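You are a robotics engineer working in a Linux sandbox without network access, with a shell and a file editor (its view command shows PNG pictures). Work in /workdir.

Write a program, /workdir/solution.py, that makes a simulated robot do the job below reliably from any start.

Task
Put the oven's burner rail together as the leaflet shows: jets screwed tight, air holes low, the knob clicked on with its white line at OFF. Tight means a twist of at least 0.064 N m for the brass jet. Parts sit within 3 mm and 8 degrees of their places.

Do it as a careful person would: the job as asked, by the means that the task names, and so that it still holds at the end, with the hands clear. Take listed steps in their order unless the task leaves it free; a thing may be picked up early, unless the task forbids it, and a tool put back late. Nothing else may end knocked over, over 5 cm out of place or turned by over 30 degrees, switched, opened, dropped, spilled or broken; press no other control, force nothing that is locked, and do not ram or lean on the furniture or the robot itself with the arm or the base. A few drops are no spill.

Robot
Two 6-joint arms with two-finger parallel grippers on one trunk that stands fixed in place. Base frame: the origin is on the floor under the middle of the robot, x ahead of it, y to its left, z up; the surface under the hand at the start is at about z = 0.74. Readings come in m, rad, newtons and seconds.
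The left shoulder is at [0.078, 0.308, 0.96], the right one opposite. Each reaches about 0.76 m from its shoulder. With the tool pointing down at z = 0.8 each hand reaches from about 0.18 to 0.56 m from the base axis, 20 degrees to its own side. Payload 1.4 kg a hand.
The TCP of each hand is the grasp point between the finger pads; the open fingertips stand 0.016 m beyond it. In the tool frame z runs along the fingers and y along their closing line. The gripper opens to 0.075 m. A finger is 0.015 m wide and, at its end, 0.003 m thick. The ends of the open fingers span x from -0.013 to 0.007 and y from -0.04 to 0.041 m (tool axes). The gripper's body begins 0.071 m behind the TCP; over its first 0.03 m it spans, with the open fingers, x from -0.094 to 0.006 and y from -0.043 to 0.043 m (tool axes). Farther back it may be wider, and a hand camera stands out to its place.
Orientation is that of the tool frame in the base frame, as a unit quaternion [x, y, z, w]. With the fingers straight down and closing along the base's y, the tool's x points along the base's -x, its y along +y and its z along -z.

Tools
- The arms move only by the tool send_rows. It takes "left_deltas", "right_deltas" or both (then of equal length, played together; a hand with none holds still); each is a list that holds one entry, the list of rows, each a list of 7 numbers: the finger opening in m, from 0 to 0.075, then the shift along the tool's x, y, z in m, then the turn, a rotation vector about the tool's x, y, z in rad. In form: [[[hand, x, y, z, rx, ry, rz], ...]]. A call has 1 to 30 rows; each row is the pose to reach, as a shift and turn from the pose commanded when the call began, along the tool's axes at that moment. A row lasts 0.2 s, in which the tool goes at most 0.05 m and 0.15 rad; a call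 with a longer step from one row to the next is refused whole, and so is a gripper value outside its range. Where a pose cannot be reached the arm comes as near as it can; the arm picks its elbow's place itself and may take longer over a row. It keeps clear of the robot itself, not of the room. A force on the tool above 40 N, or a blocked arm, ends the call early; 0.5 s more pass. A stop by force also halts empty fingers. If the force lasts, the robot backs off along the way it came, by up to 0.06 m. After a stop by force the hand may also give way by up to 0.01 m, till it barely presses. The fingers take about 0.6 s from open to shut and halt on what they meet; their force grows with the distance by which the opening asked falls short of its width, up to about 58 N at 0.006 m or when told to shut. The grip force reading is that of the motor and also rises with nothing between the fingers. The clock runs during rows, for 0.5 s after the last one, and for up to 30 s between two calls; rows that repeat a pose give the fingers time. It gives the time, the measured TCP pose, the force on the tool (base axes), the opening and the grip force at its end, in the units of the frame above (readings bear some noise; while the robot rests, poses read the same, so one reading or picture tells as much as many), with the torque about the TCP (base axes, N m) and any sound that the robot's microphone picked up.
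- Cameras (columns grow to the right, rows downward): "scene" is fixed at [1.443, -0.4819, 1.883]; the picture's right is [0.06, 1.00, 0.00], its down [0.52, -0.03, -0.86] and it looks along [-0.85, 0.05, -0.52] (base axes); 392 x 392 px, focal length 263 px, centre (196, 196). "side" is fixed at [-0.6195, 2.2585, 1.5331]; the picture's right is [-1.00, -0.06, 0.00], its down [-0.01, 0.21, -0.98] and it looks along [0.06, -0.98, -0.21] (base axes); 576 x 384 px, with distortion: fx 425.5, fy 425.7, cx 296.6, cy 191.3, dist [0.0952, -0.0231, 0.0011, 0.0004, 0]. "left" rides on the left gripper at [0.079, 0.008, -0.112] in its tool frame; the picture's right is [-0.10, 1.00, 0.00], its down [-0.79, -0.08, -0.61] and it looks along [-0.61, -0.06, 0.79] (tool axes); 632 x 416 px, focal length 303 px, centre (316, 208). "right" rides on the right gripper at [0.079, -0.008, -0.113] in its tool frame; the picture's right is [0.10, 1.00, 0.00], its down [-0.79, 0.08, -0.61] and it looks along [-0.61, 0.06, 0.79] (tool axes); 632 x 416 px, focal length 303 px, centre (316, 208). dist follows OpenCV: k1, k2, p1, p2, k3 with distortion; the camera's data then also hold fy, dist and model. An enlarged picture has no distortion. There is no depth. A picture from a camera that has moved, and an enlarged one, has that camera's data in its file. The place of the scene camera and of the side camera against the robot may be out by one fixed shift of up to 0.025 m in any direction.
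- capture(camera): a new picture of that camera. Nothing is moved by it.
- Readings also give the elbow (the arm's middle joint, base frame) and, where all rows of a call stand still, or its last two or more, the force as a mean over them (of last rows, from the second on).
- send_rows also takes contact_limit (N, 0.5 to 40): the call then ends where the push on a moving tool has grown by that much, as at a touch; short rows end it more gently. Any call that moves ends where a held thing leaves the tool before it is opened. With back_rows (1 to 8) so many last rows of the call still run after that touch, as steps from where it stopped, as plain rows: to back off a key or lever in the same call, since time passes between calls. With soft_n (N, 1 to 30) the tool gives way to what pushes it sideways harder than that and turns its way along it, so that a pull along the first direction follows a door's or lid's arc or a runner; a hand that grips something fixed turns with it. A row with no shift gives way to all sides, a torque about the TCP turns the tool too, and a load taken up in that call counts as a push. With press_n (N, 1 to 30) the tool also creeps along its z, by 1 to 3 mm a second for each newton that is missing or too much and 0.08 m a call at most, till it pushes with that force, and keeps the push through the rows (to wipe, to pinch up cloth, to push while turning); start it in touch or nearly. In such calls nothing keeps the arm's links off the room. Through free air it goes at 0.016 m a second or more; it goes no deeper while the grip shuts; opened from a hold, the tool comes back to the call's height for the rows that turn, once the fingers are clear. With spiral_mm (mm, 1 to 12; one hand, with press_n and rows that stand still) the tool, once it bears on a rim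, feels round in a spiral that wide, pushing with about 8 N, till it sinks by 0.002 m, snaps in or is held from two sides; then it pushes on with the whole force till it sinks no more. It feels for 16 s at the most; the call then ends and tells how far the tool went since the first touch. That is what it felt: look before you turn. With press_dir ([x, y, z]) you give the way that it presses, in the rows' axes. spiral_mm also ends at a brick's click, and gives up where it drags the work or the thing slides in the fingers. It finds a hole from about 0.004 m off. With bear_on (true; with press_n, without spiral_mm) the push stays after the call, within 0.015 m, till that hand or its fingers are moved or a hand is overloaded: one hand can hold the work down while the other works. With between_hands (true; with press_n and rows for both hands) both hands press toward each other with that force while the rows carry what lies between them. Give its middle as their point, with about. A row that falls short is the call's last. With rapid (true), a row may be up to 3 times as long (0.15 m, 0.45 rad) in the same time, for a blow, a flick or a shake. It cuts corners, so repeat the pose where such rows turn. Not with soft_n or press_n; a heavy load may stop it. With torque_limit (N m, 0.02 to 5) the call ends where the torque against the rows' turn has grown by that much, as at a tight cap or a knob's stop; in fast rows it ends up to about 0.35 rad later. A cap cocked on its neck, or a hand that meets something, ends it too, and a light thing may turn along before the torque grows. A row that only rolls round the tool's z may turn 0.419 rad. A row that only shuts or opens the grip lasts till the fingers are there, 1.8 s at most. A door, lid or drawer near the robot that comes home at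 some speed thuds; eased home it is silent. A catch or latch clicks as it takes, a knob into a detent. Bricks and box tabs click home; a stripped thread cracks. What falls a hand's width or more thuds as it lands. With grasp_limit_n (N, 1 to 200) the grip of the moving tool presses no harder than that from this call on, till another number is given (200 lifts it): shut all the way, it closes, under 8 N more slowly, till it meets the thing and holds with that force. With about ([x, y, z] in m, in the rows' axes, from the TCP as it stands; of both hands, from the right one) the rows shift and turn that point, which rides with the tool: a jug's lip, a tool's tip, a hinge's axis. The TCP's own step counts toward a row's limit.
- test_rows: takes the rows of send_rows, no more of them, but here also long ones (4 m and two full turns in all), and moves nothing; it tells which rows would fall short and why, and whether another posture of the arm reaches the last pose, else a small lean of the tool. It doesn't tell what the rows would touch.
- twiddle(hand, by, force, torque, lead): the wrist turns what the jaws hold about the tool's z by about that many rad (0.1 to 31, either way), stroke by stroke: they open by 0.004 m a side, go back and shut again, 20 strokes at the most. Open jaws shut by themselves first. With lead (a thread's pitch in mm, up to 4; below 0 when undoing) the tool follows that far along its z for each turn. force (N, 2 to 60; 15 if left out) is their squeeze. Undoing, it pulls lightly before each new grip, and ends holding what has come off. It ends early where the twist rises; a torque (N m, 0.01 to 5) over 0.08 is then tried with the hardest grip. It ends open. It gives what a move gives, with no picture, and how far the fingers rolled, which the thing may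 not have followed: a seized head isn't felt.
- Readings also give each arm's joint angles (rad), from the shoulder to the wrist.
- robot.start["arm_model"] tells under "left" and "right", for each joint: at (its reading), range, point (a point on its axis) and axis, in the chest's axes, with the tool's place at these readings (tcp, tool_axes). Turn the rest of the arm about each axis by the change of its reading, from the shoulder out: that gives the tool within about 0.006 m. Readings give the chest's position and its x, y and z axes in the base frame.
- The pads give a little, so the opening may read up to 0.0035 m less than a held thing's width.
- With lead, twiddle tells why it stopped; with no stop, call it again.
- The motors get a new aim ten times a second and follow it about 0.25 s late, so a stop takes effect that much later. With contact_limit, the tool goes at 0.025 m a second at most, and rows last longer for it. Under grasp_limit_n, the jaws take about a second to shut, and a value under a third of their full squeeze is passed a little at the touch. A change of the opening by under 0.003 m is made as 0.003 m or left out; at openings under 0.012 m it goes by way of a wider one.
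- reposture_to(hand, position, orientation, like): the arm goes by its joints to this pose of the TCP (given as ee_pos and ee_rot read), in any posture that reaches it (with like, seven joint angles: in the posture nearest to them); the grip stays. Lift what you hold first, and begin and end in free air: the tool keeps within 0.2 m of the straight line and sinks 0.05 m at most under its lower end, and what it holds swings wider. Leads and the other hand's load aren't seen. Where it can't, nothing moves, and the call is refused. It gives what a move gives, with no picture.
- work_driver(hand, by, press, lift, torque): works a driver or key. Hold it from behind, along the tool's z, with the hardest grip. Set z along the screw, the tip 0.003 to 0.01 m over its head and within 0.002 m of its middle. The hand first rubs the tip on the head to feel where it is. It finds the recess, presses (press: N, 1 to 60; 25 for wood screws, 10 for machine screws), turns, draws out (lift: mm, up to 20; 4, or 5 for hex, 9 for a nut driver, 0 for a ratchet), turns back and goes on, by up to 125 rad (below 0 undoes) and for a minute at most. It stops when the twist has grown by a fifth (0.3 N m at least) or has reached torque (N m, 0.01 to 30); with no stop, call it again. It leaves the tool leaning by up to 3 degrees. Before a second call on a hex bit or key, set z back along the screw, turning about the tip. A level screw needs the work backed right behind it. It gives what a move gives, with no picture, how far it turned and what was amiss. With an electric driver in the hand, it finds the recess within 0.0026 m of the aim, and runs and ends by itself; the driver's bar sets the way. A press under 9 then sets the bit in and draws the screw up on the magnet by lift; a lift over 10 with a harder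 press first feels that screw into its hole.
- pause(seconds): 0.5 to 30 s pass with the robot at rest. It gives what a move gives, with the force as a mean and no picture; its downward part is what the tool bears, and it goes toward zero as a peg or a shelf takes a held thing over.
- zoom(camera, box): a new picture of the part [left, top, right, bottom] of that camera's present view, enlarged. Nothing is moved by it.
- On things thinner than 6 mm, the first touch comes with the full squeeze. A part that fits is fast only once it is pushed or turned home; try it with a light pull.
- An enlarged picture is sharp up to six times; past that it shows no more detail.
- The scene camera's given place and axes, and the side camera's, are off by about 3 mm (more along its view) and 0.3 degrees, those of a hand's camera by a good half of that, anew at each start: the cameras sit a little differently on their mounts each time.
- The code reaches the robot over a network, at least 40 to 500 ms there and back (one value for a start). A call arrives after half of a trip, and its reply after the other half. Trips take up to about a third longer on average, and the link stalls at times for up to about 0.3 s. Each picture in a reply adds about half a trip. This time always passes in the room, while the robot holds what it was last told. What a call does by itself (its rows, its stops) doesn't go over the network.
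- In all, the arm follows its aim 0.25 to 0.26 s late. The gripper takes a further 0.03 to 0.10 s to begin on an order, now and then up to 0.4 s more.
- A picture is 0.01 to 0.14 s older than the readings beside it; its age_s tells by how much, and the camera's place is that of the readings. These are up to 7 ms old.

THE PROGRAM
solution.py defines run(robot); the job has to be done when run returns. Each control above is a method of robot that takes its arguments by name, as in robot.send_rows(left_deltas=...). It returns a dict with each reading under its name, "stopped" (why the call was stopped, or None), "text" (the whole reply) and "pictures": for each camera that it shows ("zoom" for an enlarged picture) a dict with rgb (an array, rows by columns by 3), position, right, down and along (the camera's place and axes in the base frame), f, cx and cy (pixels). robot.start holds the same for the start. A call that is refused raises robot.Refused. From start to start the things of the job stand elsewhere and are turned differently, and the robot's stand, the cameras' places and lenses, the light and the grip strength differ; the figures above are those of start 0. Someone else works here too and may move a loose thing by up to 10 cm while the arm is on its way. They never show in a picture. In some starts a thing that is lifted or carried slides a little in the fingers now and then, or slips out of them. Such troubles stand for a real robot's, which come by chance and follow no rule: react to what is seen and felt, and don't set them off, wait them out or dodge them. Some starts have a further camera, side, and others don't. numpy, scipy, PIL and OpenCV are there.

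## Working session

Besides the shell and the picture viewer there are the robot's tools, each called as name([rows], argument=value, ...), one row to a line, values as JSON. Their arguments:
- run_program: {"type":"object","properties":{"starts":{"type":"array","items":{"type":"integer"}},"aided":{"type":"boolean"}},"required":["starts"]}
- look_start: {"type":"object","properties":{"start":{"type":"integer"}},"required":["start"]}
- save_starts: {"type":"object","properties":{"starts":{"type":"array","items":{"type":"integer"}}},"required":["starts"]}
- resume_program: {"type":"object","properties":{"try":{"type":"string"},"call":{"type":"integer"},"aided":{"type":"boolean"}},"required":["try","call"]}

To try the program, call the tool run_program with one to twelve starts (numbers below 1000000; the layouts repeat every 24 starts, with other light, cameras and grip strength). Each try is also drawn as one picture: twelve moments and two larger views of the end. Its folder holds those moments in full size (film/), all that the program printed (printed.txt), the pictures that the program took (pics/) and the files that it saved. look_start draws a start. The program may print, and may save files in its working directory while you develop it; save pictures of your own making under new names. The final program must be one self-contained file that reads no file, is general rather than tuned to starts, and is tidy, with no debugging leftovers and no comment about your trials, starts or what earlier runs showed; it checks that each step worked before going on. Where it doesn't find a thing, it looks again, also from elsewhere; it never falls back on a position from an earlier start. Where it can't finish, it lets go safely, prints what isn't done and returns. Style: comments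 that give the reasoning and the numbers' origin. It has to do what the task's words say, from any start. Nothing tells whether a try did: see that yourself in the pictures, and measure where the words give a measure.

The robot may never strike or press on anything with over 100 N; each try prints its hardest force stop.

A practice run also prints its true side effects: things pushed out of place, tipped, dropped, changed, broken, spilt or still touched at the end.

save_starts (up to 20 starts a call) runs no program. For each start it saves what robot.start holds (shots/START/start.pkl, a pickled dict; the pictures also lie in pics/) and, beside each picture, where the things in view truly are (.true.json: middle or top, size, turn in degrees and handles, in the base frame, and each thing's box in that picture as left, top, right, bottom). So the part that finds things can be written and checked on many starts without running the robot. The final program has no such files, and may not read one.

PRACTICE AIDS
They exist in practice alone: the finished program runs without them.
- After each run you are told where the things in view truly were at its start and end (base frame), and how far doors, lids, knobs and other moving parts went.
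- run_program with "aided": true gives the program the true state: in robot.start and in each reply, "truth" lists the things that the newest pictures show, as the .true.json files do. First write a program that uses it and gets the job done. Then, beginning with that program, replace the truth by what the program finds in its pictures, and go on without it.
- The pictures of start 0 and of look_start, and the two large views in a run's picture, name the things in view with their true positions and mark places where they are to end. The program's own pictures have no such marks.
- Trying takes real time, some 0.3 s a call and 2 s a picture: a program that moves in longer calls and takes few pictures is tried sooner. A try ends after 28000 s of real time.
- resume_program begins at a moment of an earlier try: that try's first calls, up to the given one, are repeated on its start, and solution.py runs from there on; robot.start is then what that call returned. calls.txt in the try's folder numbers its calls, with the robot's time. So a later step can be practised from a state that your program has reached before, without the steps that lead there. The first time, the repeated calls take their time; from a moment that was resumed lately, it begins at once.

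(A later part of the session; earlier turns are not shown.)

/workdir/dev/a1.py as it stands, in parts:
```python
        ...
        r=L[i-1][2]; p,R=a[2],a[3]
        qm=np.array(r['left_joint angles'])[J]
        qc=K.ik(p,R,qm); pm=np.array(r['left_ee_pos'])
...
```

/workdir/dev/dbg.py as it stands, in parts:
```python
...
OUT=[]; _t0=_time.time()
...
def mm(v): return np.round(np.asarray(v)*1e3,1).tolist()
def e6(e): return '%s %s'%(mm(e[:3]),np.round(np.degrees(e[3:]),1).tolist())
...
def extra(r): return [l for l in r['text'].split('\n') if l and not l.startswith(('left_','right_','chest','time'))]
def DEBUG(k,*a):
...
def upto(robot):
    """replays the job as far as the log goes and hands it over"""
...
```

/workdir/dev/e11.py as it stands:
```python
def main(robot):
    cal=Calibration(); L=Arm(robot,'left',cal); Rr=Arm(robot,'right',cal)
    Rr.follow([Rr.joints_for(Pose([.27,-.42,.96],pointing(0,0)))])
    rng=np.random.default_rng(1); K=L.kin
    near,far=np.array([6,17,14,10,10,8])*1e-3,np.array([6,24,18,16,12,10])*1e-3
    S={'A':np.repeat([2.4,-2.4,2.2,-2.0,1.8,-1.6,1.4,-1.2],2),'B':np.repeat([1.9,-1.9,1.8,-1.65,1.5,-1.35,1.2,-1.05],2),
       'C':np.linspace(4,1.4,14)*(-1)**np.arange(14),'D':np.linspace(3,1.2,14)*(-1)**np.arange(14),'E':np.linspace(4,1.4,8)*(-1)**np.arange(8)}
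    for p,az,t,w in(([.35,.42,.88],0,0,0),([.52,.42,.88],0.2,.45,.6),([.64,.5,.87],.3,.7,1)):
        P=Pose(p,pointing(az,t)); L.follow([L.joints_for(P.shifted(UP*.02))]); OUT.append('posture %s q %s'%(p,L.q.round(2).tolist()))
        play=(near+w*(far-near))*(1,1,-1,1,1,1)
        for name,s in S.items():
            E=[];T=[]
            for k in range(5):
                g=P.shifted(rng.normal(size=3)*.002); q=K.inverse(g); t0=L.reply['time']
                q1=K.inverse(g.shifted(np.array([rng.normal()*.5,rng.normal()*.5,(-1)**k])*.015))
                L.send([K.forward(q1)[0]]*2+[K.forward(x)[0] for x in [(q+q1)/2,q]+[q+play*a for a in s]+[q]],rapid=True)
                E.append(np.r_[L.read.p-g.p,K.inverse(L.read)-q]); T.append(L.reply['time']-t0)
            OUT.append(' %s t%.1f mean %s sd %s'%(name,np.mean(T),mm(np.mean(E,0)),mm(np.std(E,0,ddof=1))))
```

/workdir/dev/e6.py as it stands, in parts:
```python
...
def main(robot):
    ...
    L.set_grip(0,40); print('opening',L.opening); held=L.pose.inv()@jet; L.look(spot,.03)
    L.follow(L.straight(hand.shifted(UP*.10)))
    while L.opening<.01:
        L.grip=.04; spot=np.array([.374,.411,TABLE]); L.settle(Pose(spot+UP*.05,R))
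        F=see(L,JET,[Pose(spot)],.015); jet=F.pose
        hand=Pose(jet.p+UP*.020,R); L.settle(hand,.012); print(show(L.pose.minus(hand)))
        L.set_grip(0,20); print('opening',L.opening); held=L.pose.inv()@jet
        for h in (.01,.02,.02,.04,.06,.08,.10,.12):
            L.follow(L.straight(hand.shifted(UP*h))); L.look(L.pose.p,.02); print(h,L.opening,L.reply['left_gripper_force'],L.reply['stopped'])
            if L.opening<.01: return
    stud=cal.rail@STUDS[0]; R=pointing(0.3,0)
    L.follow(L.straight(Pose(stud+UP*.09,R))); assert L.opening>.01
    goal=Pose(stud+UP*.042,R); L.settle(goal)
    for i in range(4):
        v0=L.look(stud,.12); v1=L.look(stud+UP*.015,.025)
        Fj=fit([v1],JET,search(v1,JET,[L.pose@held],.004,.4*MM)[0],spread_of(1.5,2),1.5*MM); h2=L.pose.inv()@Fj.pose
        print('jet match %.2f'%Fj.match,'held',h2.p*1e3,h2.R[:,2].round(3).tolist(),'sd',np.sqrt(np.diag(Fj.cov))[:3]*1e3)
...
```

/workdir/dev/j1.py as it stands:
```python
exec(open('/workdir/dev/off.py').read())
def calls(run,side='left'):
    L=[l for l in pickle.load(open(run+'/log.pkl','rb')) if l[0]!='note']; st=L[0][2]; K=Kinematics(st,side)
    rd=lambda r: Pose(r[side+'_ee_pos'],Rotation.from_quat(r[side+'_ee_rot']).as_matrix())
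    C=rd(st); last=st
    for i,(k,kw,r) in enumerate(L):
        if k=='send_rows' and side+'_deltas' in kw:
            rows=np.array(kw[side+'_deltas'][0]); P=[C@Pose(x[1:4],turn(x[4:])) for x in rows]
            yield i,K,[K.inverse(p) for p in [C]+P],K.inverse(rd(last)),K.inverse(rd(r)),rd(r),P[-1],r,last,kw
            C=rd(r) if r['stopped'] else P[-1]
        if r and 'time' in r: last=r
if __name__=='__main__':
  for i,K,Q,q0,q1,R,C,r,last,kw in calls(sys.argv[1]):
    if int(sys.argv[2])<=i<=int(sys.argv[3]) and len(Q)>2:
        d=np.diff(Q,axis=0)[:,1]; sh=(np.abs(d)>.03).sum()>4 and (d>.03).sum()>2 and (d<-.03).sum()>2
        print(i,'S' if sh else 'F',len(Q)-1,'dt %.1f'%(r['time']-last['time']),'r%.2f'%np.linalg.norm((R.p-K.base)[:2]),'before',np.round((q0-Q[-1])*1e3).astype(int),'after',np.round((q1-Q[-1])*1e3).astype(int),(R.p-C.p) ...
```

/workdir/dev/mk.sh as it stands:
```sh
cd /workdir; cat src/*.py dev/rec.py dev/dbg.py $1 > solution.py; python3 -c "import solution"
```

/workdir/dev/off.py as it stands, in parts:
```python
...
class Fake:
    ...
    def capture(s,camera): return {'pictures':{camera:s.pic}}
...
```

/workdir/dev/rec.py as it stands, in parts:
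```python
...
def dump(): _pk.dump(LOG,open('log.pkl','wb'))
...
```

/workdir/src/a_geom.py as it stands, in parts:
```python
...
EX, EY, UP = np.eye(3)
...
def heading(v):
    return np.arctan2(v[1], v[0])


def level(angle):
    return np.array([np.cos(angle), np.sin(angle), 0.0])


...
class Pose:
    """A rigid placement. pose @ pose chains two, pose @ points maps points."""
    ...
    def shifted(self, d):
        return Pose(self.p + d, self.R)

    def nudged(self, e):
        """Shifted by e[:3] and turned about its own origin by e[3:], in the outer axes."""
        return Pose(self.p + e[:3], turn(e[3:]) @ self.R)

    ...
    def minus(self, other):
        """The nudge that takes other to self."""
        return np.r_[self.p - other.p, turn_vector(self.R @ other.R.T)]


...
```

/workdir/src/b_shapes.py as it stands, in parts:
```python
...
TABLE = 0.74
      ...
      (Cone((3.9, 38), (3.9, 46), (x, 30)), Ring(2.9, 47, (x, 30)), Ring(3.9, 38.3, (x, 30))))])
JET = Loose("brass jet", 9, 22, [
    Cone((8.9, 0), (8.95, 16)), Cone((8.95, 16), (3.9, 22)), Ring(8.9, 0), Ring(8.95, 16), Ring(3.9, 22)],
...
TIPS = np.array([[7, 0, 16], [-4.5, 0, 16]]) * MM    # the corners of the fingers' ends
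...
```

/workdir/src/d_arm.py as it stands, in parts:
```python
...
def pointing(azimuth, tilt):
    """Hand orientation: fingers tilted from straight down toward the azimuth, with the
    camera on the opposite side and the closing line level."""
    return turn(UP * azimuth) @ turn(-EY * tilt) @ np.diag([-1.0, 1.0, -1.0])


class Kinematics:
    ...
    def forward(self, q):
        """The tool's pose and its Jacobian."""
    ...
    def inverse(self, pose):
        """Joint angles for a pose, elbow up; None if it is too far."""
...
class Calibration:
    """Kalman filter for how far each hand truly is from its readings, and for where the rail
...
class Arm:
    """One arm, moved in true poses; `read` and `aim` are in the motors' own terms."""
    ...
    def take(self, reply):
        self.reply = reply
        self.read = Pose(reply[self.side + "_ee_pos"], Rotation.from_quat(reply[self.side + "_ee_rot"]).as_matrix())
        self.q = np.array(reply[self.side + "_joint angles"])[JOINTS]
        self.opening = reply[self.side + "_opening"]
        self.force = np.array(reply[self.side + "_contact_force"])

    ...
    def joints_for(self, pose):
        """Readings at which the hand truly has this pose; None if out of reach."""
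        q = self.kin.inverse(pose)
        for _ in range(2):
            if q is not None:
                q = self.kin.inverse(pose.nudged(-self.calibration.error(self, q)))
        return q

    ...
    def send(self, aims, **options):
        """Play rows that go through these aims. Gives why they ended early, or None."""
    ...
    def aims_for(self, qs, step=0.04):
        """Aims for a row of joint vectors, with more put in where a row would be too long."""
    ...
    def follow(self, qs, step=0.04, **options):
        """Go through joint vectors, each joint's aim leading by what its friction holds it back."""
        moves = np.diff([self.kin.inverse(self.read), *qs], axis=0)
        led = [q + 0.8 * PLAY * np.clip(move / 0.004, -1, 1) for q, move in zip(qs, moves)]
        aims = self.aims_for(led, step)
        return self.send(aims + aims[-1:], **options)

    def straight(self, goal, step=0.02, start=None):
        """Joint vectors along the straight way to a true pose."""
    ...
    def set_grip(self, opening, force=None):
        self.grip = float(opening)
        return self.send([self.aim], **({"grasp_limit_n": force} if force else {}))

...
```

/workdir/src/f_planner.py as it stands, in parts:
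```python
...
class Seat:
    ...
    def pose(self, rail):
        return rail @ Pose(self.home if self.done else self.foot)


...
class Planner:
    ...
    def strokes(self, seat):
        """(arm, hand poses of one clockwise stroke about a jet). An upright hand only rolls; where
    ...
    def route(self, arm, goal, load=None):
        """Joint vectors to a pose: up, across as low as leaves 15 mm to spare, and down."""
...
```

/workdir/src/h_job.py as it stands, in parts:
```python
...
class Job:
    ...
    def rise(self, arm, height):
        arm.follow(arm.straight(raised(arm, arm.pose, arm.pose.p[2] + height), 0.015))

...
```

```bash
cd /workdir; cat > dev/j2.py <<'E'
exec(open('/workdir/dev/j1.py').read().split("if __name__")[0])
np.set_printoptions(precision=2)
for run in sys.argv[1:]:
    D=[]
    for i,K,Q,q0,q1,R,C,r,last,kw in calls('runs/'+run):
        if Q[-1] is None or q1 is None or r['stopped']: continue
        D.append((K.forward(q1)[1],Q[-1]-q1,np.array(r['left_contact_force']),np.array(r['left_torque']),i))
    print(run,len(D))
    for name,f in (('Jv',lambda J:np.linalg.pinv(J[:3].T)),('J',lambda J:np.linalg.pinv(J.T)[:3])):
        A=np.vstack([np.c_[f(J)*E,f(J)] for J,E,F,T,i in D]); b=np.concatenate([d[2] for d in D]); c=np.linalg.lstsq(A,b,rcond=1e-6)[0]
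        print('  ',name,c,'res',(b-A@c).reshape(-1,3).std(0),'of',b.reshape(-1,3).std(0))
    if '-v' in run: pass
for J,E,F,T,i in D[:40]: print(i,np.round(E*1e3).astype(int),F,T)
E
python3 dev/j2.py 023_start55 023_start62 022_start55
```

```text
023_start55 78
   Jv [-58.26 -73.07 -18.1  -35.85 -39.35 168.63  -0.08   0.82  -1.35   1.59  -2.42  -7.35] res [2.92 1.13 1.11] of [3.34 1.23 0.74]
   J [-31.56 -76.52  17.22 -23.46  83.32  11.4   -5.58  35.31  35.49  35.27   2.96   5.71] res [2.61 0.99 0.87] of [3.34 1.23 0.74]
023_start62 78
   Jv [-62.56 -59.79 -66.26 -61.32 -26.85  81.13  -0.09   0.2   -0.4    0.21  -0.18   0.94] res [2.53 1.01 1.13] of [3.11 1.14 0.8 ]
   J [-28.9  -62.25   3.96  -8.96  12.91 -12.91   0.14  -1.61  -1.52  -1.64  -0.16  -0.06] res [2.24 0.93 0.84] of [3.11 1.14 0.8 ]
022_start55 66
   Jv [ -32.25  -42.95 -105.36   -7.44    1.01    9.73    0.16    0.66   -0.71    1.1    -0.43   -2.81] res [2.4  1.04 1.38] of [4.16 1.65 1.84]
   J [-25.26 -29.75 -19.72  -8.11  -7.35  -4.05   3.49 -26.51 -26.48 -26.48  -1.98  -3.52] res [2.31 0.96 0.97] of [4.16 1.65 1.84]
2 [ -6  12  12 -11 -13 -22] [0.5 0.1 2.8] [0.06 0.08 0.05]
3 [-11  12   8 -19 -13 -23] [ 0.9 -0.9  1.3] [0.01 0.11 0.06]
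4 [-13 -19 -20 -10 -11 -20] [ 0.1 -0.6 -3.1] [0.   0.08 0.03]
5 [-12  16 -16  11   9  11] [-5.3 -2.6 -1.3] [-0.05 -0.07 -0.03]
6 [  2  17  11 -12  -8   8] [-0.8 -0.6  2.3] [ 0.04  0.   -0.05]
7 [-11  21   8 -14   8 -14] [ 1.  -1.4  1.4] [-0.05  0.03  0.04]
8 [ -2  14  15 -15  -6  12] [0.1 0.7 2.5] [-0.03 -0.01 -0.07]
9 [  2 -11 -10   5   3   8] [-1.7  0.6 -2. ] [ 0.   -0.05 -0.06]
10 [ -5  13   9 -24   0 -11] [ 0.5 -0.4  0.6] [-0.05  0.06  0.09]
11 [  3  10 -13 -12  -5  12] [-4.4 -2.2 -0.5] [ 0.    0.08 -0.06]
12 [ 4  6 13  5  0  9] [-0.8  0.   0.7] [-0.03 -0.01 -0.11]
13 [  5   3  11 -11   0 -10] [1.7 1.5 2.2] [0.   0.06 0.05]
14 [  6  15   9 -10   0   8] [-0.1  0.3  2.3] [-0.06  0.02 -0.01]
15 [  5  16   9  -8  -1 -10] [0.1 0.4 1.7] [-0.04  0.04  0.03]
16 [ 10 -16 -15  13   0   9] [-0.8  0.5 -2.2] [ 0.03 -0.01 -0.09]
17 [ -1  10  12 -12   2 -14] [0.3 0.9 2.3] [-0.01  0.03  0.08]
18 [  5   3  15 -12   2  -8] [0.7 1.1 2. ] [-0.07  0.    0.04]
19 [  5  -4  17 -11   3  13] [1.9 1.  1.3] [-0.04  0.1  -0.08]
20 [  1 -12  19   3   2  11] [3.5 1.2 1. ] [-0.01 -0.05 -0.07]
21 [  5 -11  17 -14   2  -5] [4.5 1.3 1.5] [-0.02  0.05  0.04]
22 [  3  -2  15 -12   1  10] [1.6 1.5 1.6] [-0.06  0.04 -0.06]
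23 [  8 -22  -6   5   1   9] [-0.7  0.3 -2.4] [ 0.03 -0.08 -0.06]
24 [  6  25 -25 -12  -9  12] [-7.2 -1.2  0. ] [ 0.06  0.08 -0.04]
25 [  8  20   3 -19   2   9] [-0.2  1.   1.7] [-0.02  0.08 -0.02]
26 [  9 -17  -2 -15   2  -7] [-1.5  0.1 -1.8] [-0.03  0.03  0.04]
27 [  8 -23  13   7   1  -9] [ 4.4  1.5 -1. ] [-0.02 -0.07  0.01]
28 [  0 -27  20   7  -1 -12] [7.2 1.7 0.4] [-0.01 -0.12  0.01]
29 [  3 -17   7 -14   1 -12] [5.8 1.3 0.8] [-0.02  0.08  0.04]
30 [  7 -11   9 -22   1 -12] [1.6 0.4 0.5] [-0.02  0.07  0.05]
31 [  1 -23 -15  14  -1  -2] [-0.3 -0.7 -3.6] [ 0.01 -0.04  0.03]
32 [  5 -11  16 -37  -2 -13] [3.4 0.6 1.6] [-0.05  0.07  0.02]
33 [  1  -3  12 -13  -2  -8] [3.9 0.7 2.1] [-0.04  0.06  0.05]
34 [ 1  2 -1 21 -1 -3] [1.7 0.3 0.1] [ 0.   -0.09  0.  ]
35 [ 2  9 -5 19  1  1] [ 0.  -0.2  0.6] [ 0.01 -0.08  0.  ]
36 [  3  20   9 -21   1   5] [-1.   0.   1.1] [0.01 0.06 0.01]
37 [  2  20  15 -20   1   8] [0.9 0.7 1.9] [ 0.    0.07 -0.03]
38 [  1 -19 -19  16   0   7] [-0.2 -0.2 -3. ] [ 0.03 -0.08 -0.04]
39 [  5  20   1 -14   1  10] [1.4 0.2 2.2] [ 0.02  0.07 -0.06]
40 [  5  18 -11   6   1   9] [-7.1 -1.8 -1.4] [ 0.03 -0.05 -0.07]
41 [  2   8 -12 -18   0   4] [-4.2 -0.7 -0.4] [-0.01  0.04  0.02]
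```

```bash
cd /workdir; cat > dev/e13.py <<'E'
def main(robot):
    job=upto(robot); arm=job.arms[0]; seat=job.seats[0]; S=job.scout
    far=np.array([6,24,18,16,12,10])*1e-3; play=far*(1,1,-1,1,1,1)
    def dith(q,pre=[]): arm.send(arm.aims_for(pre+[q]+[q+play*a for a in np.repeat([2.4,-2.4,2.2,-2.0,1.8,-1.6,1.4,-1.2],2)]+[q]))
    def settle(goal):
        dith(arm.joints_for(goal.shifted(UP*.003+level(heading(goal.p-arm.kin.base))*.0015)),arm.straight(goal,.02)[:-1])
    def yaw():
        r=robot.capture(camera='left'); return [(t['yaw'],t['centre'].tolist()) for t in r['truth'] if t['name']=='brass jet' and t['centre'][2]>.77]
    arm.grip=.036; arm.set_grip(.036)
    _,hands=job.planner.strokes(seat); hands=hands[2:8]
    OUT.append(str(yaw()))
    for g in (16,25,40,58):
        settle(hands[0]); arm.set_grip(0,g); DEBUG('stroke0',arm,hands[0])
        for part in (hands[1:3],hands[3:]):
            arm.follow([arm.joints_for(h) for h in part]); DEBUG('stroke1',arm,part[-1],g,arm.reply['left_gripper_force'])
        arm.set_grip(.036); OUT.append(str(yaw()))
        arm.follow([arm.joints_for(h.shifted(UP*.003)) for h in hands[::-1]])
    job.rise(arm,.06)
    # stiffness: press on the table
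    KG=np.array([80,80,80,10,10,10.]); rng=np.random.default_rng(0); D=[]
    for p,az,t in(([.43,.53,.76],.5,.5),([.43,.53,.76],0,0.1)):
        h=Pose(p,pointing(az,t)); h=h.shifted(UP*(TABLE-(h@TIPS)[:,2].min())); arm.grip=0.0
        arm.follow(job.planner.route(arm,h.shifted(UP*.03))); settle(h.shifted(-UP*.003)); q0=arm.q; p0=arm.read; J=arm.kin.forward(q0)[1]
        for F in ((0,0,2),(0,0,5),(0,0,10),(2,0,10),(0,2,10),(-2,-2,10),(0,0,15),(0,0,20),(0,0,5)):
            q=q0-J[:3].T@np.array(F,float)/KG
            dith(q); qa=arm.kin.inverse(arm.aim); qr=arm.kin.inverse(arm.read)
            r=robot.pause(seconds=.5)
            D.append((arm.kin.forward(qr)[1],qa-qr,r['left_contact_force'],r['left_torque']))
            OUT.append('F%s moved %s E%s F%s T%s'%(F,e6(arm.read.minus(p0)),mm(qa-qr),r['left_contact_force'],r['left_torque']))
        job.rise(arm,.04)
    _pk.dump(D,open('D.pkl','wb'))
E
sh dev/mk.sh dev/e13.py; echo "021_start55 159" > replay.txt
```

```text
(no output)
```

resume_program(try="021_start55", call=159, aided=true)

```text
start 55: the program ran to its end; ended at 470 s after 2 calls; force stops 0; side effects: none; picture: runs/025_start55/film.png
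truly, at the start (base frame, m): burner rail middle [0.625, 0.267, 0.763], turned -91.0 degrees; long mixer tube middle [0.501, 0.278, 0.777], turned 152.0 degrees; large burner head middle [0.594, -0.018, 0.753], turned 87.0 degrees; short mixer tube middle [0.396, 0.47, 0.765], turned -46.0 degrees; small burner head middle [0.407, -0.011, 0.753], turned 119.0 degrees; long mixer tube middle [0.399, 0.24, 0.777], turned 11.0 degrees; large burner head middle [0.474, 0.097, 0.753], turned 18.0 degrees; brass jet middle [0.49, 0.497, 0.749], turned -119.0 degrees; brass jet middle [0.444, 0.401, 0.749], turned -122.0 degrees; brass jet middle [0.503, 0.18, 0.749], turned -59.0 degrees; gas knob middle [0.385, 0.099, 0.753], turned -92.0 degrees
truly, at the end (base frame, m): burner rail middle [0.625, 0.267, 0.763], turned -91.0 degrees; long mixer tube middle [0.501, 0.278, 0.777], turned 152.0 degrees; large burner head middle [0.594, -0.018, 0.753], turned 87.0 degrees; short mixer tube middle [0.396, 0.47, 0.765], turned -46.0 degrees; small burner head middle [0.407, -0.011, 0.753], turned 119.0 degrees; long mixer tube middle [0.399, 0.24, 0.777], turned 11.0 degrees; large burner head middle [0.474, 0.097, 0.753], turned 18.0 degrees; brass jet middle [0.656, 0.351, 0.789], turned 89.0 degrees; leaflet middle [0.812, 0.198, 0.873], turned -92.0 degrees; coal grate middle [0.661, 0.655, 0.751], turned -90.0 degrees; grill bar middle [0.467, 0.656, 0.75], turned -91.0 degrees; grill bar middle [0.465, 0.705, 0.75], turned -90.0 degrees; leaflet middle [1.031, 0.49, 0.873], turned 90.0 degrees; grill bar middle [0.465, 0.755, 0.75], turned -90.0 degrees
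--- live from call 159
CRASH n.py", line 1640, in yaw
    r=robot.capture(camera='left'); return [(t['yaw'],t['centre'].tolist()) for t in r['truth'] if t['name']=='brass jet' and t['centre'][2]>.77]
                                                      ^^^^^^^^^^^^^^^^^^
AttributeError: 'list' object has no attribute 'tolist'

mishaps 0 wall 453
```

```bash
cd /workdir; rm replay.txt; sed -e 's/"left joints allow[^"]*"//' runs/025_start55/dbg.txt | cut -c1-200
```

```text
Traceback (most recent call last):
  File "solution.py", line 1615, in run
    try: main(robot)
         ~~~~^^^^^^^
  File "solution.py", line 1643, in main
    OUT.append(str(yaw()))
                   ~~~^^
  File "solution.py", line 1640, in yaw
    r=robot.capture(camera='left'); return [(t['yaw'],t['centre'].tolist()) for t in r['truth'] if t['name']=='brass jet' and t['centre'][2]>.77]
                                                      ^^^^^^^^^^^^^^^^^^
AttributeError: 'list' object has no attribute 'tolist'
```

```bash
cd /workdir; sed -i "s/t\['centre'\].tolist()/t['centre']/" dev/e13.py; sh dev/mk.sh dev/e13.py; echo "021_start55 159" > replay.txt
```

```text
(no output)
```

resume_program(try="021_start55", call=159, aided=true)

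```text
start 55: the program ran to its end; ended at 661 s after 73 calls; force stops 0; side effects: none; picture: runs/026_start55/film.png
truly, at the start (base frame, m): burner rail middle [0.625, 0.267, 0.763], turned -91.0 degrees; long mixer tube middle [0.501, 0.278, 0.777], turned 152.0 degrees; large burner head middle [0.594, -0.018, 0.753], turned 87.0 degrees; short mixer tube middle [0.396, 0.47, 0.765], turned -46.0 degrees; small burner head middle [0.407, -0.011, 0.753], turned 119.0 degrees; long mixer tube middle [0.399, 0.24, 0.777], turned 11.0 degrees; large burner head middle [0.474, 0.097, 0.753], turned 18.0 degrees; brass jet middle [0.49, 0.497, 0.749], turned -119.0 degrees; brass jet middle [0.444, 0.401, 0.749], turned -122.0 degrees; brass jet middle [0.503, 0.18, 0.749], turned -59.0 degrees; gas knob middle [0.385, 0.099, 0.753], turned -92.0 degrees
truly, at the end (base frame, m): burner rail middle [0.625, 0.267, 0.763], turned -91.0 degrees; long mixer tube middle [0.501, 0.278, 0.777], turned 152.0 degrees; large burner head middle [0.594, -0.018, 0.753], turned 87.0 degrees; short mixer tube middle [0.385, 0.461, 0.765], turned -37.0 degrees; small burner head middle [0.407, -0.011, 0.753], turned 119.0 degrees; long mixer tube middle [0.399, 0.24, 0.777], turned 11.0 degrees; large burner head middle [0.474, 0.097, 0.753], turned 18.0 degrees; brass jet middle [0.656, 0.351, 0.789], turned 89.0 degrees; grill bar middle [0.467, 0.656, 0.75], turned -91.0 degrees; grill bar middle [0.465, 0.705, 0.75], turned -90.0 degrees; grill bar middle [0.465, 0.755, 0.75], turned -90.0 degrees; coal grate middle [0.661, 0.655, 0.751], turned -90.0 degrees; grease cup middle [0.45, 0.85, 0.758], turned -90.0 degrees
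--- live from call 159
mishaps 0 wall 252
```

```bash
cd /workdir; rm replay.txt; sed -e 's/"left joints allow[^"]*"//' runs/026_start55/dbg.txt | cut -c1-200
```

```text
[(89.0, [0.656, 0.351, 0.789])]
163 478s stroke0 [-1.6,1.1,-5.1] [0.2,0.9,2.3] F[4.7,-0.3,0.3] T[-0.06,-0.13,0.01] op17.3  []
164 480s stroke1 [-1.4,1.2,-4.8] [0.3,0.5,3.5] F[10.8,-1.3,0.2] T[-0.08,0.05,0.16] op17.6 (16,14.0) []
165 482s stroke1 [0.1,0.8,-5.0] [0.3,0.2,3.7] F[10.1,-0.5,0.0] T[-0.05,-0.01,0.23] op17.3 (16,12.8) []
[(89.0, [0.656, 0.351, 0.789])]
170 494s stroke0 [-0.3,2.0,3.2] [0.6,0.4,2.4] F[-10.9,0.5,0.6] T[0.06,-0.05,-0.05] op16.5  []
171 495s stroke1 [1.1,2.6,3.6] [0.6,-0.5,4.2] F[10.3,-0.8,0.8] T[-0.02,0.02,0.23] op16.8 (25,22.5) []
172 497s stroke1 [4.2,1.8,3.8] [0.4,-1.0,3.7] F[10.4,-0.5,-0.3] T[0.04,0.11,0.28] op16.3 (25,23.4) []
[(89.0, [0.656, 0.351, 0.789])]
177 509s stroke0 [-0.3,2.4,-3.2] [0.3,0.8,2.4] F[-1.4,-0.3,0.6] T[-0.02,-0.05,0.04] op16.6  []
178 510s stroke1 [1.0,2.7,-2.7] [0.3,-0.6,3.8] F[10.8,-1.4,0.6] T[-0.03,0.01,0.23] op17.0 (40,36.3) []
179 512s stroke1 [3.1,1.5,-2.6] [0.2,-0.7,4.3] F[11.7,0.5,-0.3] T[-0.02,0.12,0.34] op16.6 (40,35.8) []
[(89.0, [0.656, 0.351, 0.789])]
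184 523s stroke0 [-1.2,1.3,-1.7] [0.4,0.7,2.4] F[-6.8,0.4,0.7] T[0.01,-0.03,0.05] op16.5  []
185 525s stroke1 [-1.5,1.1,-1.5] [-0.2,-0.1,5.2] F[9.5,-3.0,-0.3] T[-0.06,-0.05,0.59] op16.8 (58,59.9) []
186 526s stroke1 [-1.4,0.6,-1.7] [-0.5,0.4,5.5] F[6.2,-2.1,0.5] T[-0.06,-0.09,0.58] op16.5 (58,59.5) []
[(89.0, [0.656, 0.351, 0.789])]
F(0, 0, 2) moved [-15.2, -13.2, -1.4] [-0.5, 1.8, 2.4] E[-17.4, 44.1, -52.8, 6.4, -35.5, -50.8] F[-1.8, -0.9, 2.2] T[0.03, -0.04, -0.03]
F(0, 0, 5) moved [-20.7, -16.3, -2.0] [-0.9, 2.9, 2.4] E[-18.5, 65.2, -50.6, 9.6, -38.9, -50.4] F[-2.2, -0.9, 6.6] T[-0.01, 0.03, 0.0]
F(0, 0, 10) moved [-21.6, -16.7, -2.7] [-1.0, 2.5, 2.6] E[-16.6, 93.2, -46.6, 61.0, -36.5, -53.4] F[-4.7, -3.1, 10.8] T[0.07, 0.02, 0.01]
F(2, 0, 10) moved [-22.4, -16.0, -2.9] [-1.0, 2.9, 2.9] E[-21.0, 94.5, -30.7, 89.4, -23.4, -60.1] F[-2.4, -0.2, 13.1] T[-0.03, -0.06, 0.01]
F(0, 2, 10) moved [-20.6, -18.6, -3.0] [-1.2, 3.0, 2.5] E[-13.7, 90.7, -29.6, 68.1, -67.4, -49.1] F[-4.3, -1.4, 13.1] T[0.06, -0.05, 0.02]
F(-2, -2, 10) moved [-20.9, -15.5, -2.2] [-1.1, 2.9, 2.5] E[-19.2, 81.2, -45.4, -20.9, -26.3, -52.8] F[-5.3, -4.1, 10.0] T[-0.01, -0.06, -0.03]
F(0, 0, 15) moved [-21.5, -18.1, -3.3] [-1.0, 2.7, 2.6] E[-20.5, 116.5, -29.8, 95.1, -39.9, -56.6] F[-2.3, -1.4, 15.5] T[0.02, -0.07, -0.06]
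F(0, 0, 20) moved [-23.0, -18.7, -4.2] [-1.0, 3.3, 2.8] E[-22.7, 139.0, -11.6, 123.2, -48.0, -58.6] F[-4.3, -1.7, 21.1] T[0.07, -0.06, 0.01]
F(0, 0, 5) moved [-20.6, -16.7, -1.8] [-0.9, 2.7, 2.5] E[-19.4, 67.1, -53.8, 13.2, -38.9, -51.8] F[-3.9, -2.6, 6.4] T[0.05, -0.04, -0.04]
F(0, 0, 2) moved [-10.0, -10.8, -0.3] [-0.1, 0.8, 2.4] E[-9.7, 45.3, -66.0, 22.0, -12.7, -51.6] F[-0.4, 0.4, 0.7] T[0.0, 0.04, -0.03]
F(0, 0, 5) moved [-11.2, -11.1, -0.8] [-0.5, 0.7, 2.4] E[-6.6, 62.6, -65.1, 19.2, -10.5, -48.5] F[-1.8, -1.7, 3.2] T[0.05, -0.03, -0.02]
F(0, 0, 10) moved [-11.0, -11.4, -1.4] [-0.4, 0.8, 2.5] E[-8.3, 85.4, -51.4, 9.1, -20.5, -52.0] F[-5.9, -3.2, 7.4] T[0.04, -0.04, 0.02]
F(2, 0, 10) moved [-12.6, -10.9, -1.5] [-0.4, 1.0, 2.6] E[-11.5, 90.2, -45.1, 49.3, -5.6, -52.1] F[-0.5, -1.1, 8.8] T[0.0, -0.04, -0.02]
F(0, 2, 10) moved [-10.5, -13.5, -1.5] [-0.5, 0.8, 2.4] E[-3.5, 89.0, -49.5, 33.7, -47.9, -45.5] F[-3.1, 0.5, 8.1] T[0.06, 0.0, -0.05]
F(-2, -2, 10) moved [-10.7, -10.0, -1.3] [-0.2, 0.8, 2.5] E[-10.0, 76.3, -59.3, -58.8, -9.8, -58.6] F[-2.5, -2.2, 8.9] T[-0.04, 0.04, 0.04]
F(0, 0, 15) moved [-11.3, -11.5, -2.1] [-0.5, 1.0, 2.5] E[-8.1, 106.2, -34.6, -5.7, -27.6, -51.7] F[-0.2, -0.2, 13.7] T[0.04, 0.0, 0.01]
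F(0, 0, 20) moved [-11.7, -12.1, -2.8] [-0.4, 0.9, 2.5] E[-9.2, 134.1, -30.9, -7.4, -35.7, -52.7] F[-4.0, -1.7, 17.2] T[0.04, 0.05, 0.0]
F(0, 0, 5) moved [-10.5, -11.7, -0.9] [-0.5, 0.9, 2.5] E[-9.1, 58.1, -57.5, 12.5, -12.5, -52.9] F[0.0, 0.3, 4.2] T[-0.01, -0.05, -0.01]
```

```bash
cd /workdir; cat > dev/e14.py <<'E'
def main(robot):
    cal=Calibration(); arm=Arm(robot,'left',cal); Rr=Arm(robot,'right',cal); K=arm.kin
    Rr.follow([Rr.joints_for(Pose([.27,-.42,.96],pointing(0,0)))])
    near,far=np.array([6,17,14,10,10,8])*1e-3,np.array([6,24,18,16,12,10])*1e-3
    rng=np.random.default_rng(0)
    def sync(pose):
        t=arm.reply['time']
        r=robot.reposture_to(hand='left',position=pose.p.tolist(),orientation=Rotation.from_matrix(pose.R).as_quat().tolist(),like=arm.reply['left_joint angles'])
        arm.take(r); arm.aim=pose; OUT.append('sync %.1fs %s %s %s'%(r['time']-t,e6(arm.read.minus(pose)),r['stopped'],extra(r)[1:]))
    def bias(n=4):
        for p,az,t,w in(([.35,.42,.90],0,0,0),([.60,.45,.90],.3,.6,.9)):
            P=Pose(p,pointing(az,t)); arm.follow([K.inverse(P.shifted(UP*.02))]); play=(near+w*(far-near))*(1,1,-1,1,1,1); E=[]
            for k in range(n):
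                q=K.inverse(P.shifted(rng.normal(size=3)*.004))
                arm.send(arm.aims_for([q]+[q+play*a for a in np.repeat([2.4,-2.4,2.2,-2.0,1.8,-1.6,1.4,-1.2],2)]+[q]))
                E.append(np.r_[arm.read.p-arm.aim.p,K.inverse(arm.read)-q])
            OUT.append(' mean %s sd %s'%(mm(np.mean(E,0)),mm(np.std(E,0,ddof=1))))
    bias()
    arm.aim=arm.aim.nudged(np.array([.01,0,0,0,.03,.04])); sync(arm.read); bias()
    arm.aim=arm.aim.nudged(np.array([.01,0,0,0,.03,.04])); sync(arm.read.shifted(UP*.02)); bias()
E
sh dev/mk.sh dev/e14.py
```

```text
(no output)
```

run_program(starts=[55,62])

```text
start 55: the program ran to its end; ended at 128 s after 33 calls; force stops 0; side effects: none; picture: runs/027_start55/film.png
truly, at the start (base frame, m): burner rail middle [0.625, 0.267, 0.763], turned -91.0 degrees; long mixer tube middle [0.501, 0.278, 0.777], turned 152.0 degrees; large burner head middle [0.594, -0.018, 0.753], turned 87.0 degrees; short mixer tube middle [0.396, 0.47, 0.765], turned -46.0 degrees; small burner head middle [0.407, -0.011, 0.753], turned 119.0 degrees; long mixer tube middle [0.399, 0.24, 0.777], turned 11.0 degrees; large burner head middle [0.474, 0.097, 0.753], turned 18.0 degrees; brass jet middle [0.49, 0.497, 0.749], turned -119.0 degrees; brass jet middle [0.444, 0.401, 0.749], turned -122.0 degrees; brass jet middle [0.503, 0.18, 0.749], turned -59.0 degrees; gas knob middle [0.385, 0.099, 0.753], turned -92.0 degrees
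truly, at the end (base frame, m): burner rail middle [0.625, 0.267, 0.763], turned -91.0 degrees; long mixer tube middle [0.501, 0.278, 0.777], turned 152.0 degrees; large burner head middle [0.594, -0.018, 0.753], turned 87.0 degrees; short mixer tube middle [0.396, 0.47, 0.765], turned -46.0 degrees; small burner head middle [0.407, -0.011, 0.753], turned 119.0 degrees; long mixer tube middle [0.399, 0.24, 0.777], turned 11.0 degrees; large burner head middle [0.474, 0.097, 0.753], turned 18.0 degrees; brass jet middle [0.49, 0.497, 0.749], turned -119.0 degrees; brass jet middle [0.444, 0.401, 0.749], turned -122.0 degrees; brass jet middle [0.503, 0.18, 0.749], turned -59.0 degrees; gas knob middle [0.385, 0.099, 0.753], turned -92.0 degrees; coal grate middle [0.661, 0.655, 0.751], turned -90.0 degrees; grill bar middle [0.465, 0.655, 0.75], turned -90.0 degrees; grill bar middle [0.465, 0.705, 0.75], turned -90.0 degrees; leaflet middle [0.812, 0.198, 0.873], turned -92.0 degrees; grill bar middle [0.465, 0.755, 0.75], turned -90.0 degrees
mishaps 0 wall 97

start 62: the program ran to its end; ended at 118 s after 33 calls; force stops 0; side effects: none; picture: runs/027_start62/film.png
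truly, at the start (base frame, m): burner rail middle [0.45, 0.215, 0.763], turned -91.0 degrees; long mixer tube middle [0.397, 0.456, 0.777], turned -22.0 degrees; large burner head middle [0.279, -0.063, 0.753], turned -166.0 degrees; short mixer tube middle [0.34, 0.141, 0.765], turned -93.0 degrees; small burner head middle [0.317, -0.156, 0.753], turned 19.0 degrees; long mixer tube middle [0.225, 0.279, 0.777], turned -70.0 degrees; large burner head middle [0.484, -0.061, 0.753], turned 62.0 degrees; brass jet middle [0.347, 0.393, 0.749], turned -2.0 degrees; brass jet middle [0.302, 0.242, 0.749], turned -7.0 degrees; brass jet middle [0.349, 0.226, 0.749], turned -136.0 degrees; gas knob middle [0.247, 0.137, 0.753], turned -61.0 degrees; leaflet middle [0.651, 0.2, 0.873], turned -88.0 degrees; grill bar middle [0.315, 0.605, 0.75], turned -90.0 degrees
truly, at the end (base frame, m): burner rail middle [0.45, 0.215, 0.763], turned -91.0 degrees; long mixer tube middle [0.397, 0.456, 0.777], turned -22.0 degrees; large burner head middle [0.279, -0.063, 0.753], turned -166.0 degrees; short mixer tube middle [0.34, 0.141, 0.765], turned -93.0 degrees; small burner head middle [0.317, -0.156, 0.753], turned 19.0 degrees; long mixer tube middle [0.225, 0.279, 0.777], turned -70.0 degrees; large burner head middle [0.484, -0.061, 0.753], turned 62.0 degrees; brass jet middle [0.347, 0.393, 0.749], turned -2.0 degrees; brass jet middle [0.302, 0.242, 0.749], turned -7.0 degrees; brass jet middle [0.349, 0.226, 0.749], turned -136.0 degrees; gas knob middle [0.247, 0.137, 0.753], turned -61.0 degrees; coal grate middle [0.511, 0.605, 0.751], turned -90.0 degrees; leaflet middle [0.651, 0.2, 0.873], turned -88.0 degrees; leaflet middle [0.881, 0.44, 0.873], turned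 90.0 degrees; grill bar middle [0.315, 0.605, 0.75], turned -90.0 degrees; grill bar middle [0.315, 0.655, 0.75], turned -90.0 degrees
mishaps 0 wall 85
```

```bash
cd /workdir; cat runs/027_start*/dbg.txt | cut -c1-250
```

```text
 mean [-1.3, 0.1, -1.8, -1.3, 3.3, 4.2, -1.3, 0.6, 0.7] sd [0.6, 0.3, 0.5, 1.1, 4.3, 3.8, 1.1, 1.1, 2.1]
 mean [-1.8, 0.1, -3.6, -0.4, 2.9, 5.9, 0.3, 2.4, 0.7] sd [0.6, 0.5, 1.5, 1.1, 2.7, 5.5, 3.5, 2.7, 1.1]
sync 1.1s [0.0, 0.0, -0.2] [0.0, 0.0, 0.0] None []
 mean [-0.8, -0.2, -1.5, 0.0, 2.9, 3.2, -1.4, 0.1, -2.0] sd [0.4, 0.3, 0.9, 1.9, 2.5, 2.1, 1.6, 1.3, 0.9]
 mean [-1.8, 0.3, -2.8, -1.0, -0.0, 8.7, -2.1, 1.3, 0.4] sd [2.1, 0.3, 2.5, 0.3, 4.0, 14.3, 6.2, 1.3, 1.2]
sync 1.1s [1.4, 0.3, -5.9] [0.0, -0.1, 0.0] None []
 mean [-0.7, -0.4, -0.9, 0.8, 1.7, 2.0, 0.2, 0.9, 1.8] sd [0.3, 0.4, 0.7, 1.4, 2.0, 1.4, 1.4, 0.5, 1.9]
 mean [-1.2, -0.2, -4.2, 0.2, 3.8, 7.1, -3.3, 0.7, -1.4] sd [0.5, 0.4, 1.7, 0.9, 4.1, 4.4, 2.6, 2.9, 1.8]
 mean [-0.8, 0.2, -0.9, -1.6, 1.2, 2.4, -0.6, -1.0, -2.6] sd [1.2, 0.8, 0.8, 2.2, 2.1, 5.6, 2.2, 1.2, 2.0]
 mean [-1.8, 0.4, -3.9, -1.9, 2.8, 7.4, -1.8, -1.2, 0.9] sd [0.8, 0.9, 2.3, 1.5, 1.1, 7.5, 5.4, 2.2, 3.7]
sync 0.7s [0.0, 0.0, -0.1] [0.0, 0.0, 0.0] None []
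 mean [-1.7, -0.3, -2.2, -0.1, 2.7, 6.8, -2.4, 1.0, -2.1] sd [0.8, 0.4, 0.7, 1.5, 0.7, 4.2, 1.8, 1.5, 1.4]
 mean [-1.3, -0.3, -4.7, -0.4, 5.6, 5.1, -1.3, -1.3, -1.3] sd [1.1, 1.0, 2.0, 2.1, 2.7, 7.4, 4.0, 2.7, 3.0]
sync 1.0s [1.6, 0.7, -6.1] [0.1, -0.3, 0.1] None []
 mean [-0.8, -0.2, -1.6, -0.4, 2.4, 3.7, -1.9, -0.0, 0.6] sd [0.8, 0.6, 1.0, 1.6, 1.0, 4.4, 2.7, 0.8, 0.6]
 mean [-2.2, -0.4, -5.7, -0.1, 4.4, 10.5, -2.9, 1.1, 0.1] sd [1.1, 0.3, 4.2, 0.8, 5.8, 5.9, 5.9, 2.3, 1.9]
```

```bash
cd /workdir; cat > dev/j3.py <<'E'
exec(open('/workdir/dev/j1.py').read().split("if __name__")[0])
np.set_printoptions(precision=1)
ALL=[]
for run in sorted(glob.glob('runs/020_*'))+['runs/022_start55']:
  for side in('left','right'):
    D=[[] for _ in range(6)]
    for i,K,Q,q0,q1,R,C,r,last,kw in calls(run,side):
        if any(q is None for q in Q) or r['stopped'] or len(Q)<3: continue
        Q=np.array(Q); rr=np.linalg.norm((R.p-K.base)[:2])
        for j in range(6):
            # last direction: where the aim last was far from its end
            far=[x for x in Q[:,j]-Q[-1,j] if abs(x)>.06]
            d=np.diff(Q[:,j])
            if far and (d*np.sign(far[-1])<.003).all(): s=-np.sign(far[-1]); D[j].append((Q[-1,j]-q1[j])*s); ALL.append((j,s,rr,D[j][-1]))
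    print(run[-7:],side[0],' '.join('%4.0f±%2.0f(%d)'%(np.mean(d)*1e3,np.std(d)*1e3,len(d)) if d else '     -    ' for d in D))
A=np.array(ALL)
for j in range(6):
  for s in(1,-1):
    a=A[(A[:,0]==j)&(A[:,1]==s)]; c=np.polyfit(a[:,2]-.3,a[:,3]*1e3,1); print(j,s,len(a),c,np.std(a[:,3]*1e3-np.polyval(c,a[:,2]-.3)).round(1))
J=K.forward(K.inverse(Pose([.6,-.3,.8],pointing(0,.6))))[1]; print(J[:3]*100)
E
python3 dev/j3.py
```

```text
start50 l    7± 4(4)   16± 5(5)   13± 3(5)   11± 3(4)   15± 1(2)   14± 7(4)
start50 r    2± 3(6)   22± 4(5)   12± 4(5)    9± 5(3)   13± 0(1)   10± 2(6)
start54 l    4± 6(4)   14± 5(4)   11± 7(5)   12± 1(4)   13± 0(2)   11± 7(4)
start54 r    4± 5(6)   23± 5(5)   13±11(5)   12± 1(2)   12± 0(1)   14± 4(6)
start55 l    5± 3(3)   15± 3(5)   15± 1(4)    9± 6(4)   14± 4(2)   12± 4(3)
start55 r    1± 4(6)   19± 5(5)   15± 7(5)   15± 2(2)   13± 0(1)   11± 2(6)
start56 l    5± 2(4)   15± 4(4)   14± 4(4)   10± 2(4)   12± 1(2)   10± 2(4)
start56 r    4± 3(6)   20± 5(5)   16± 4(5)   13± 5(3)   10± 0(1)   13± 3(6)
start57 l    3± 3(4)   17± 1(5)   18±11(5)   12± 5(4)    9± 2(2)   13± 3(4)
start57 r    3± 6(6)   19± 7(5)   12± 7(5)   17± 3(3)    9± 0(1)   10± 4(6)
start58 l    4± 1(4)   16± 2(4)   14± 2(4)   11± 6(4)   12± 4(2)   12± 1(4)
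start58 r    5± 3(6)   21± 7(5)   13± 6(5)   16± 5(2)   15± 0(1)   11± 3(6)
start59 l    5± 3(4)   17± 1(5)   17± 5(5)   10± 6(4)    9± 1(2)   15± 4(4)
start59 r    4± 1(6)   20± 2(5)   10± 3(5)   11± 2(3)   14± 0(1)   13± 3(6)
start62 l    0± 4(4)   14± 6(5)   14± 6(5)   10± 3(4)   12± 1(2)    6± 3(4)
start62 r    5± 6(6)   20± 7(5)   15± 8(5)   14± 3(3)   16± 0(1)   14± 5(6)
start63 l    1± 3(4)   16± 6(5)   16± 6(5)    8± 2(4)   12± 1(2)   12± 1(4)
start63 r    2± 2(6)   20± 6(5)   13± 1(5)   12± 3(2)   11± 0(1)   10± 4(6)
start64 l    6± 3(4)   17± 3(4)   15± 5(4)   11± 5(4)    9± 1(2)   11± 6(4)
start64 r    6± 3(6)   21± 4(5)   14± 6(5)    7± 4(3)   10± 0(1)   14± 4(6)
start65 l    4± 6(4)   14± 2(5)   10± 4(5)   12± 4(4)   10± 1(2)   13± 3(4)
start65 r    4± 6(6)   22± 9(5)   15± 6(5)   13± 1(2)    8± 0(1)   11± 5(6)
start69 l    3± 3(4)   13± 4(5)   12± 7(5)   12± 4(4)   11± 2(2)   12± 4(4)
start69 r    3± 3(6)   18± 2(5)   11± 2(5)   12± 2(3)   16± 0(1)    8± 4(6)
start55 l    5± 2(3)   20± 7(7)   16± 7(15)   14± 6(15)      -       17± 5(2)
start55 r    7± 0(1)   12± 0(1)   19± 0(1)   23± 0(1)      -       28± 0(1)
0 1 54 [-53.2   5.8] 3.1
0 -1 69 [-9.4  4.2] 3.9
1 1 48 [30.3 14.7] 4.8
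1 -1 76 [56.9 19.7] 4.1
2 1 78 [ 7.5 12.1] 4.7
2 -1 54 [ 8.8 16. ] 7.3
3 1 45 [27.5  9.6] 3.3
3 -1 50 [20.5 11.9] 4.5
4 1 24 [ 6.3 11.3] 2.5
4 -1 12 [-983.1  124.4] 2.7
5 1 54 [18.4 10. ] 3.4
5 -1 68 [-23.9  13.1] 4.8
[[ -0.  -16.  -33.7 -22.3  -0.   -0. ]
 [ 54.   -0.   -0.   -0.  -16.6   4.4]
 [  0.  -52.  -32.4  -9.9   0.   -0. ]]
```

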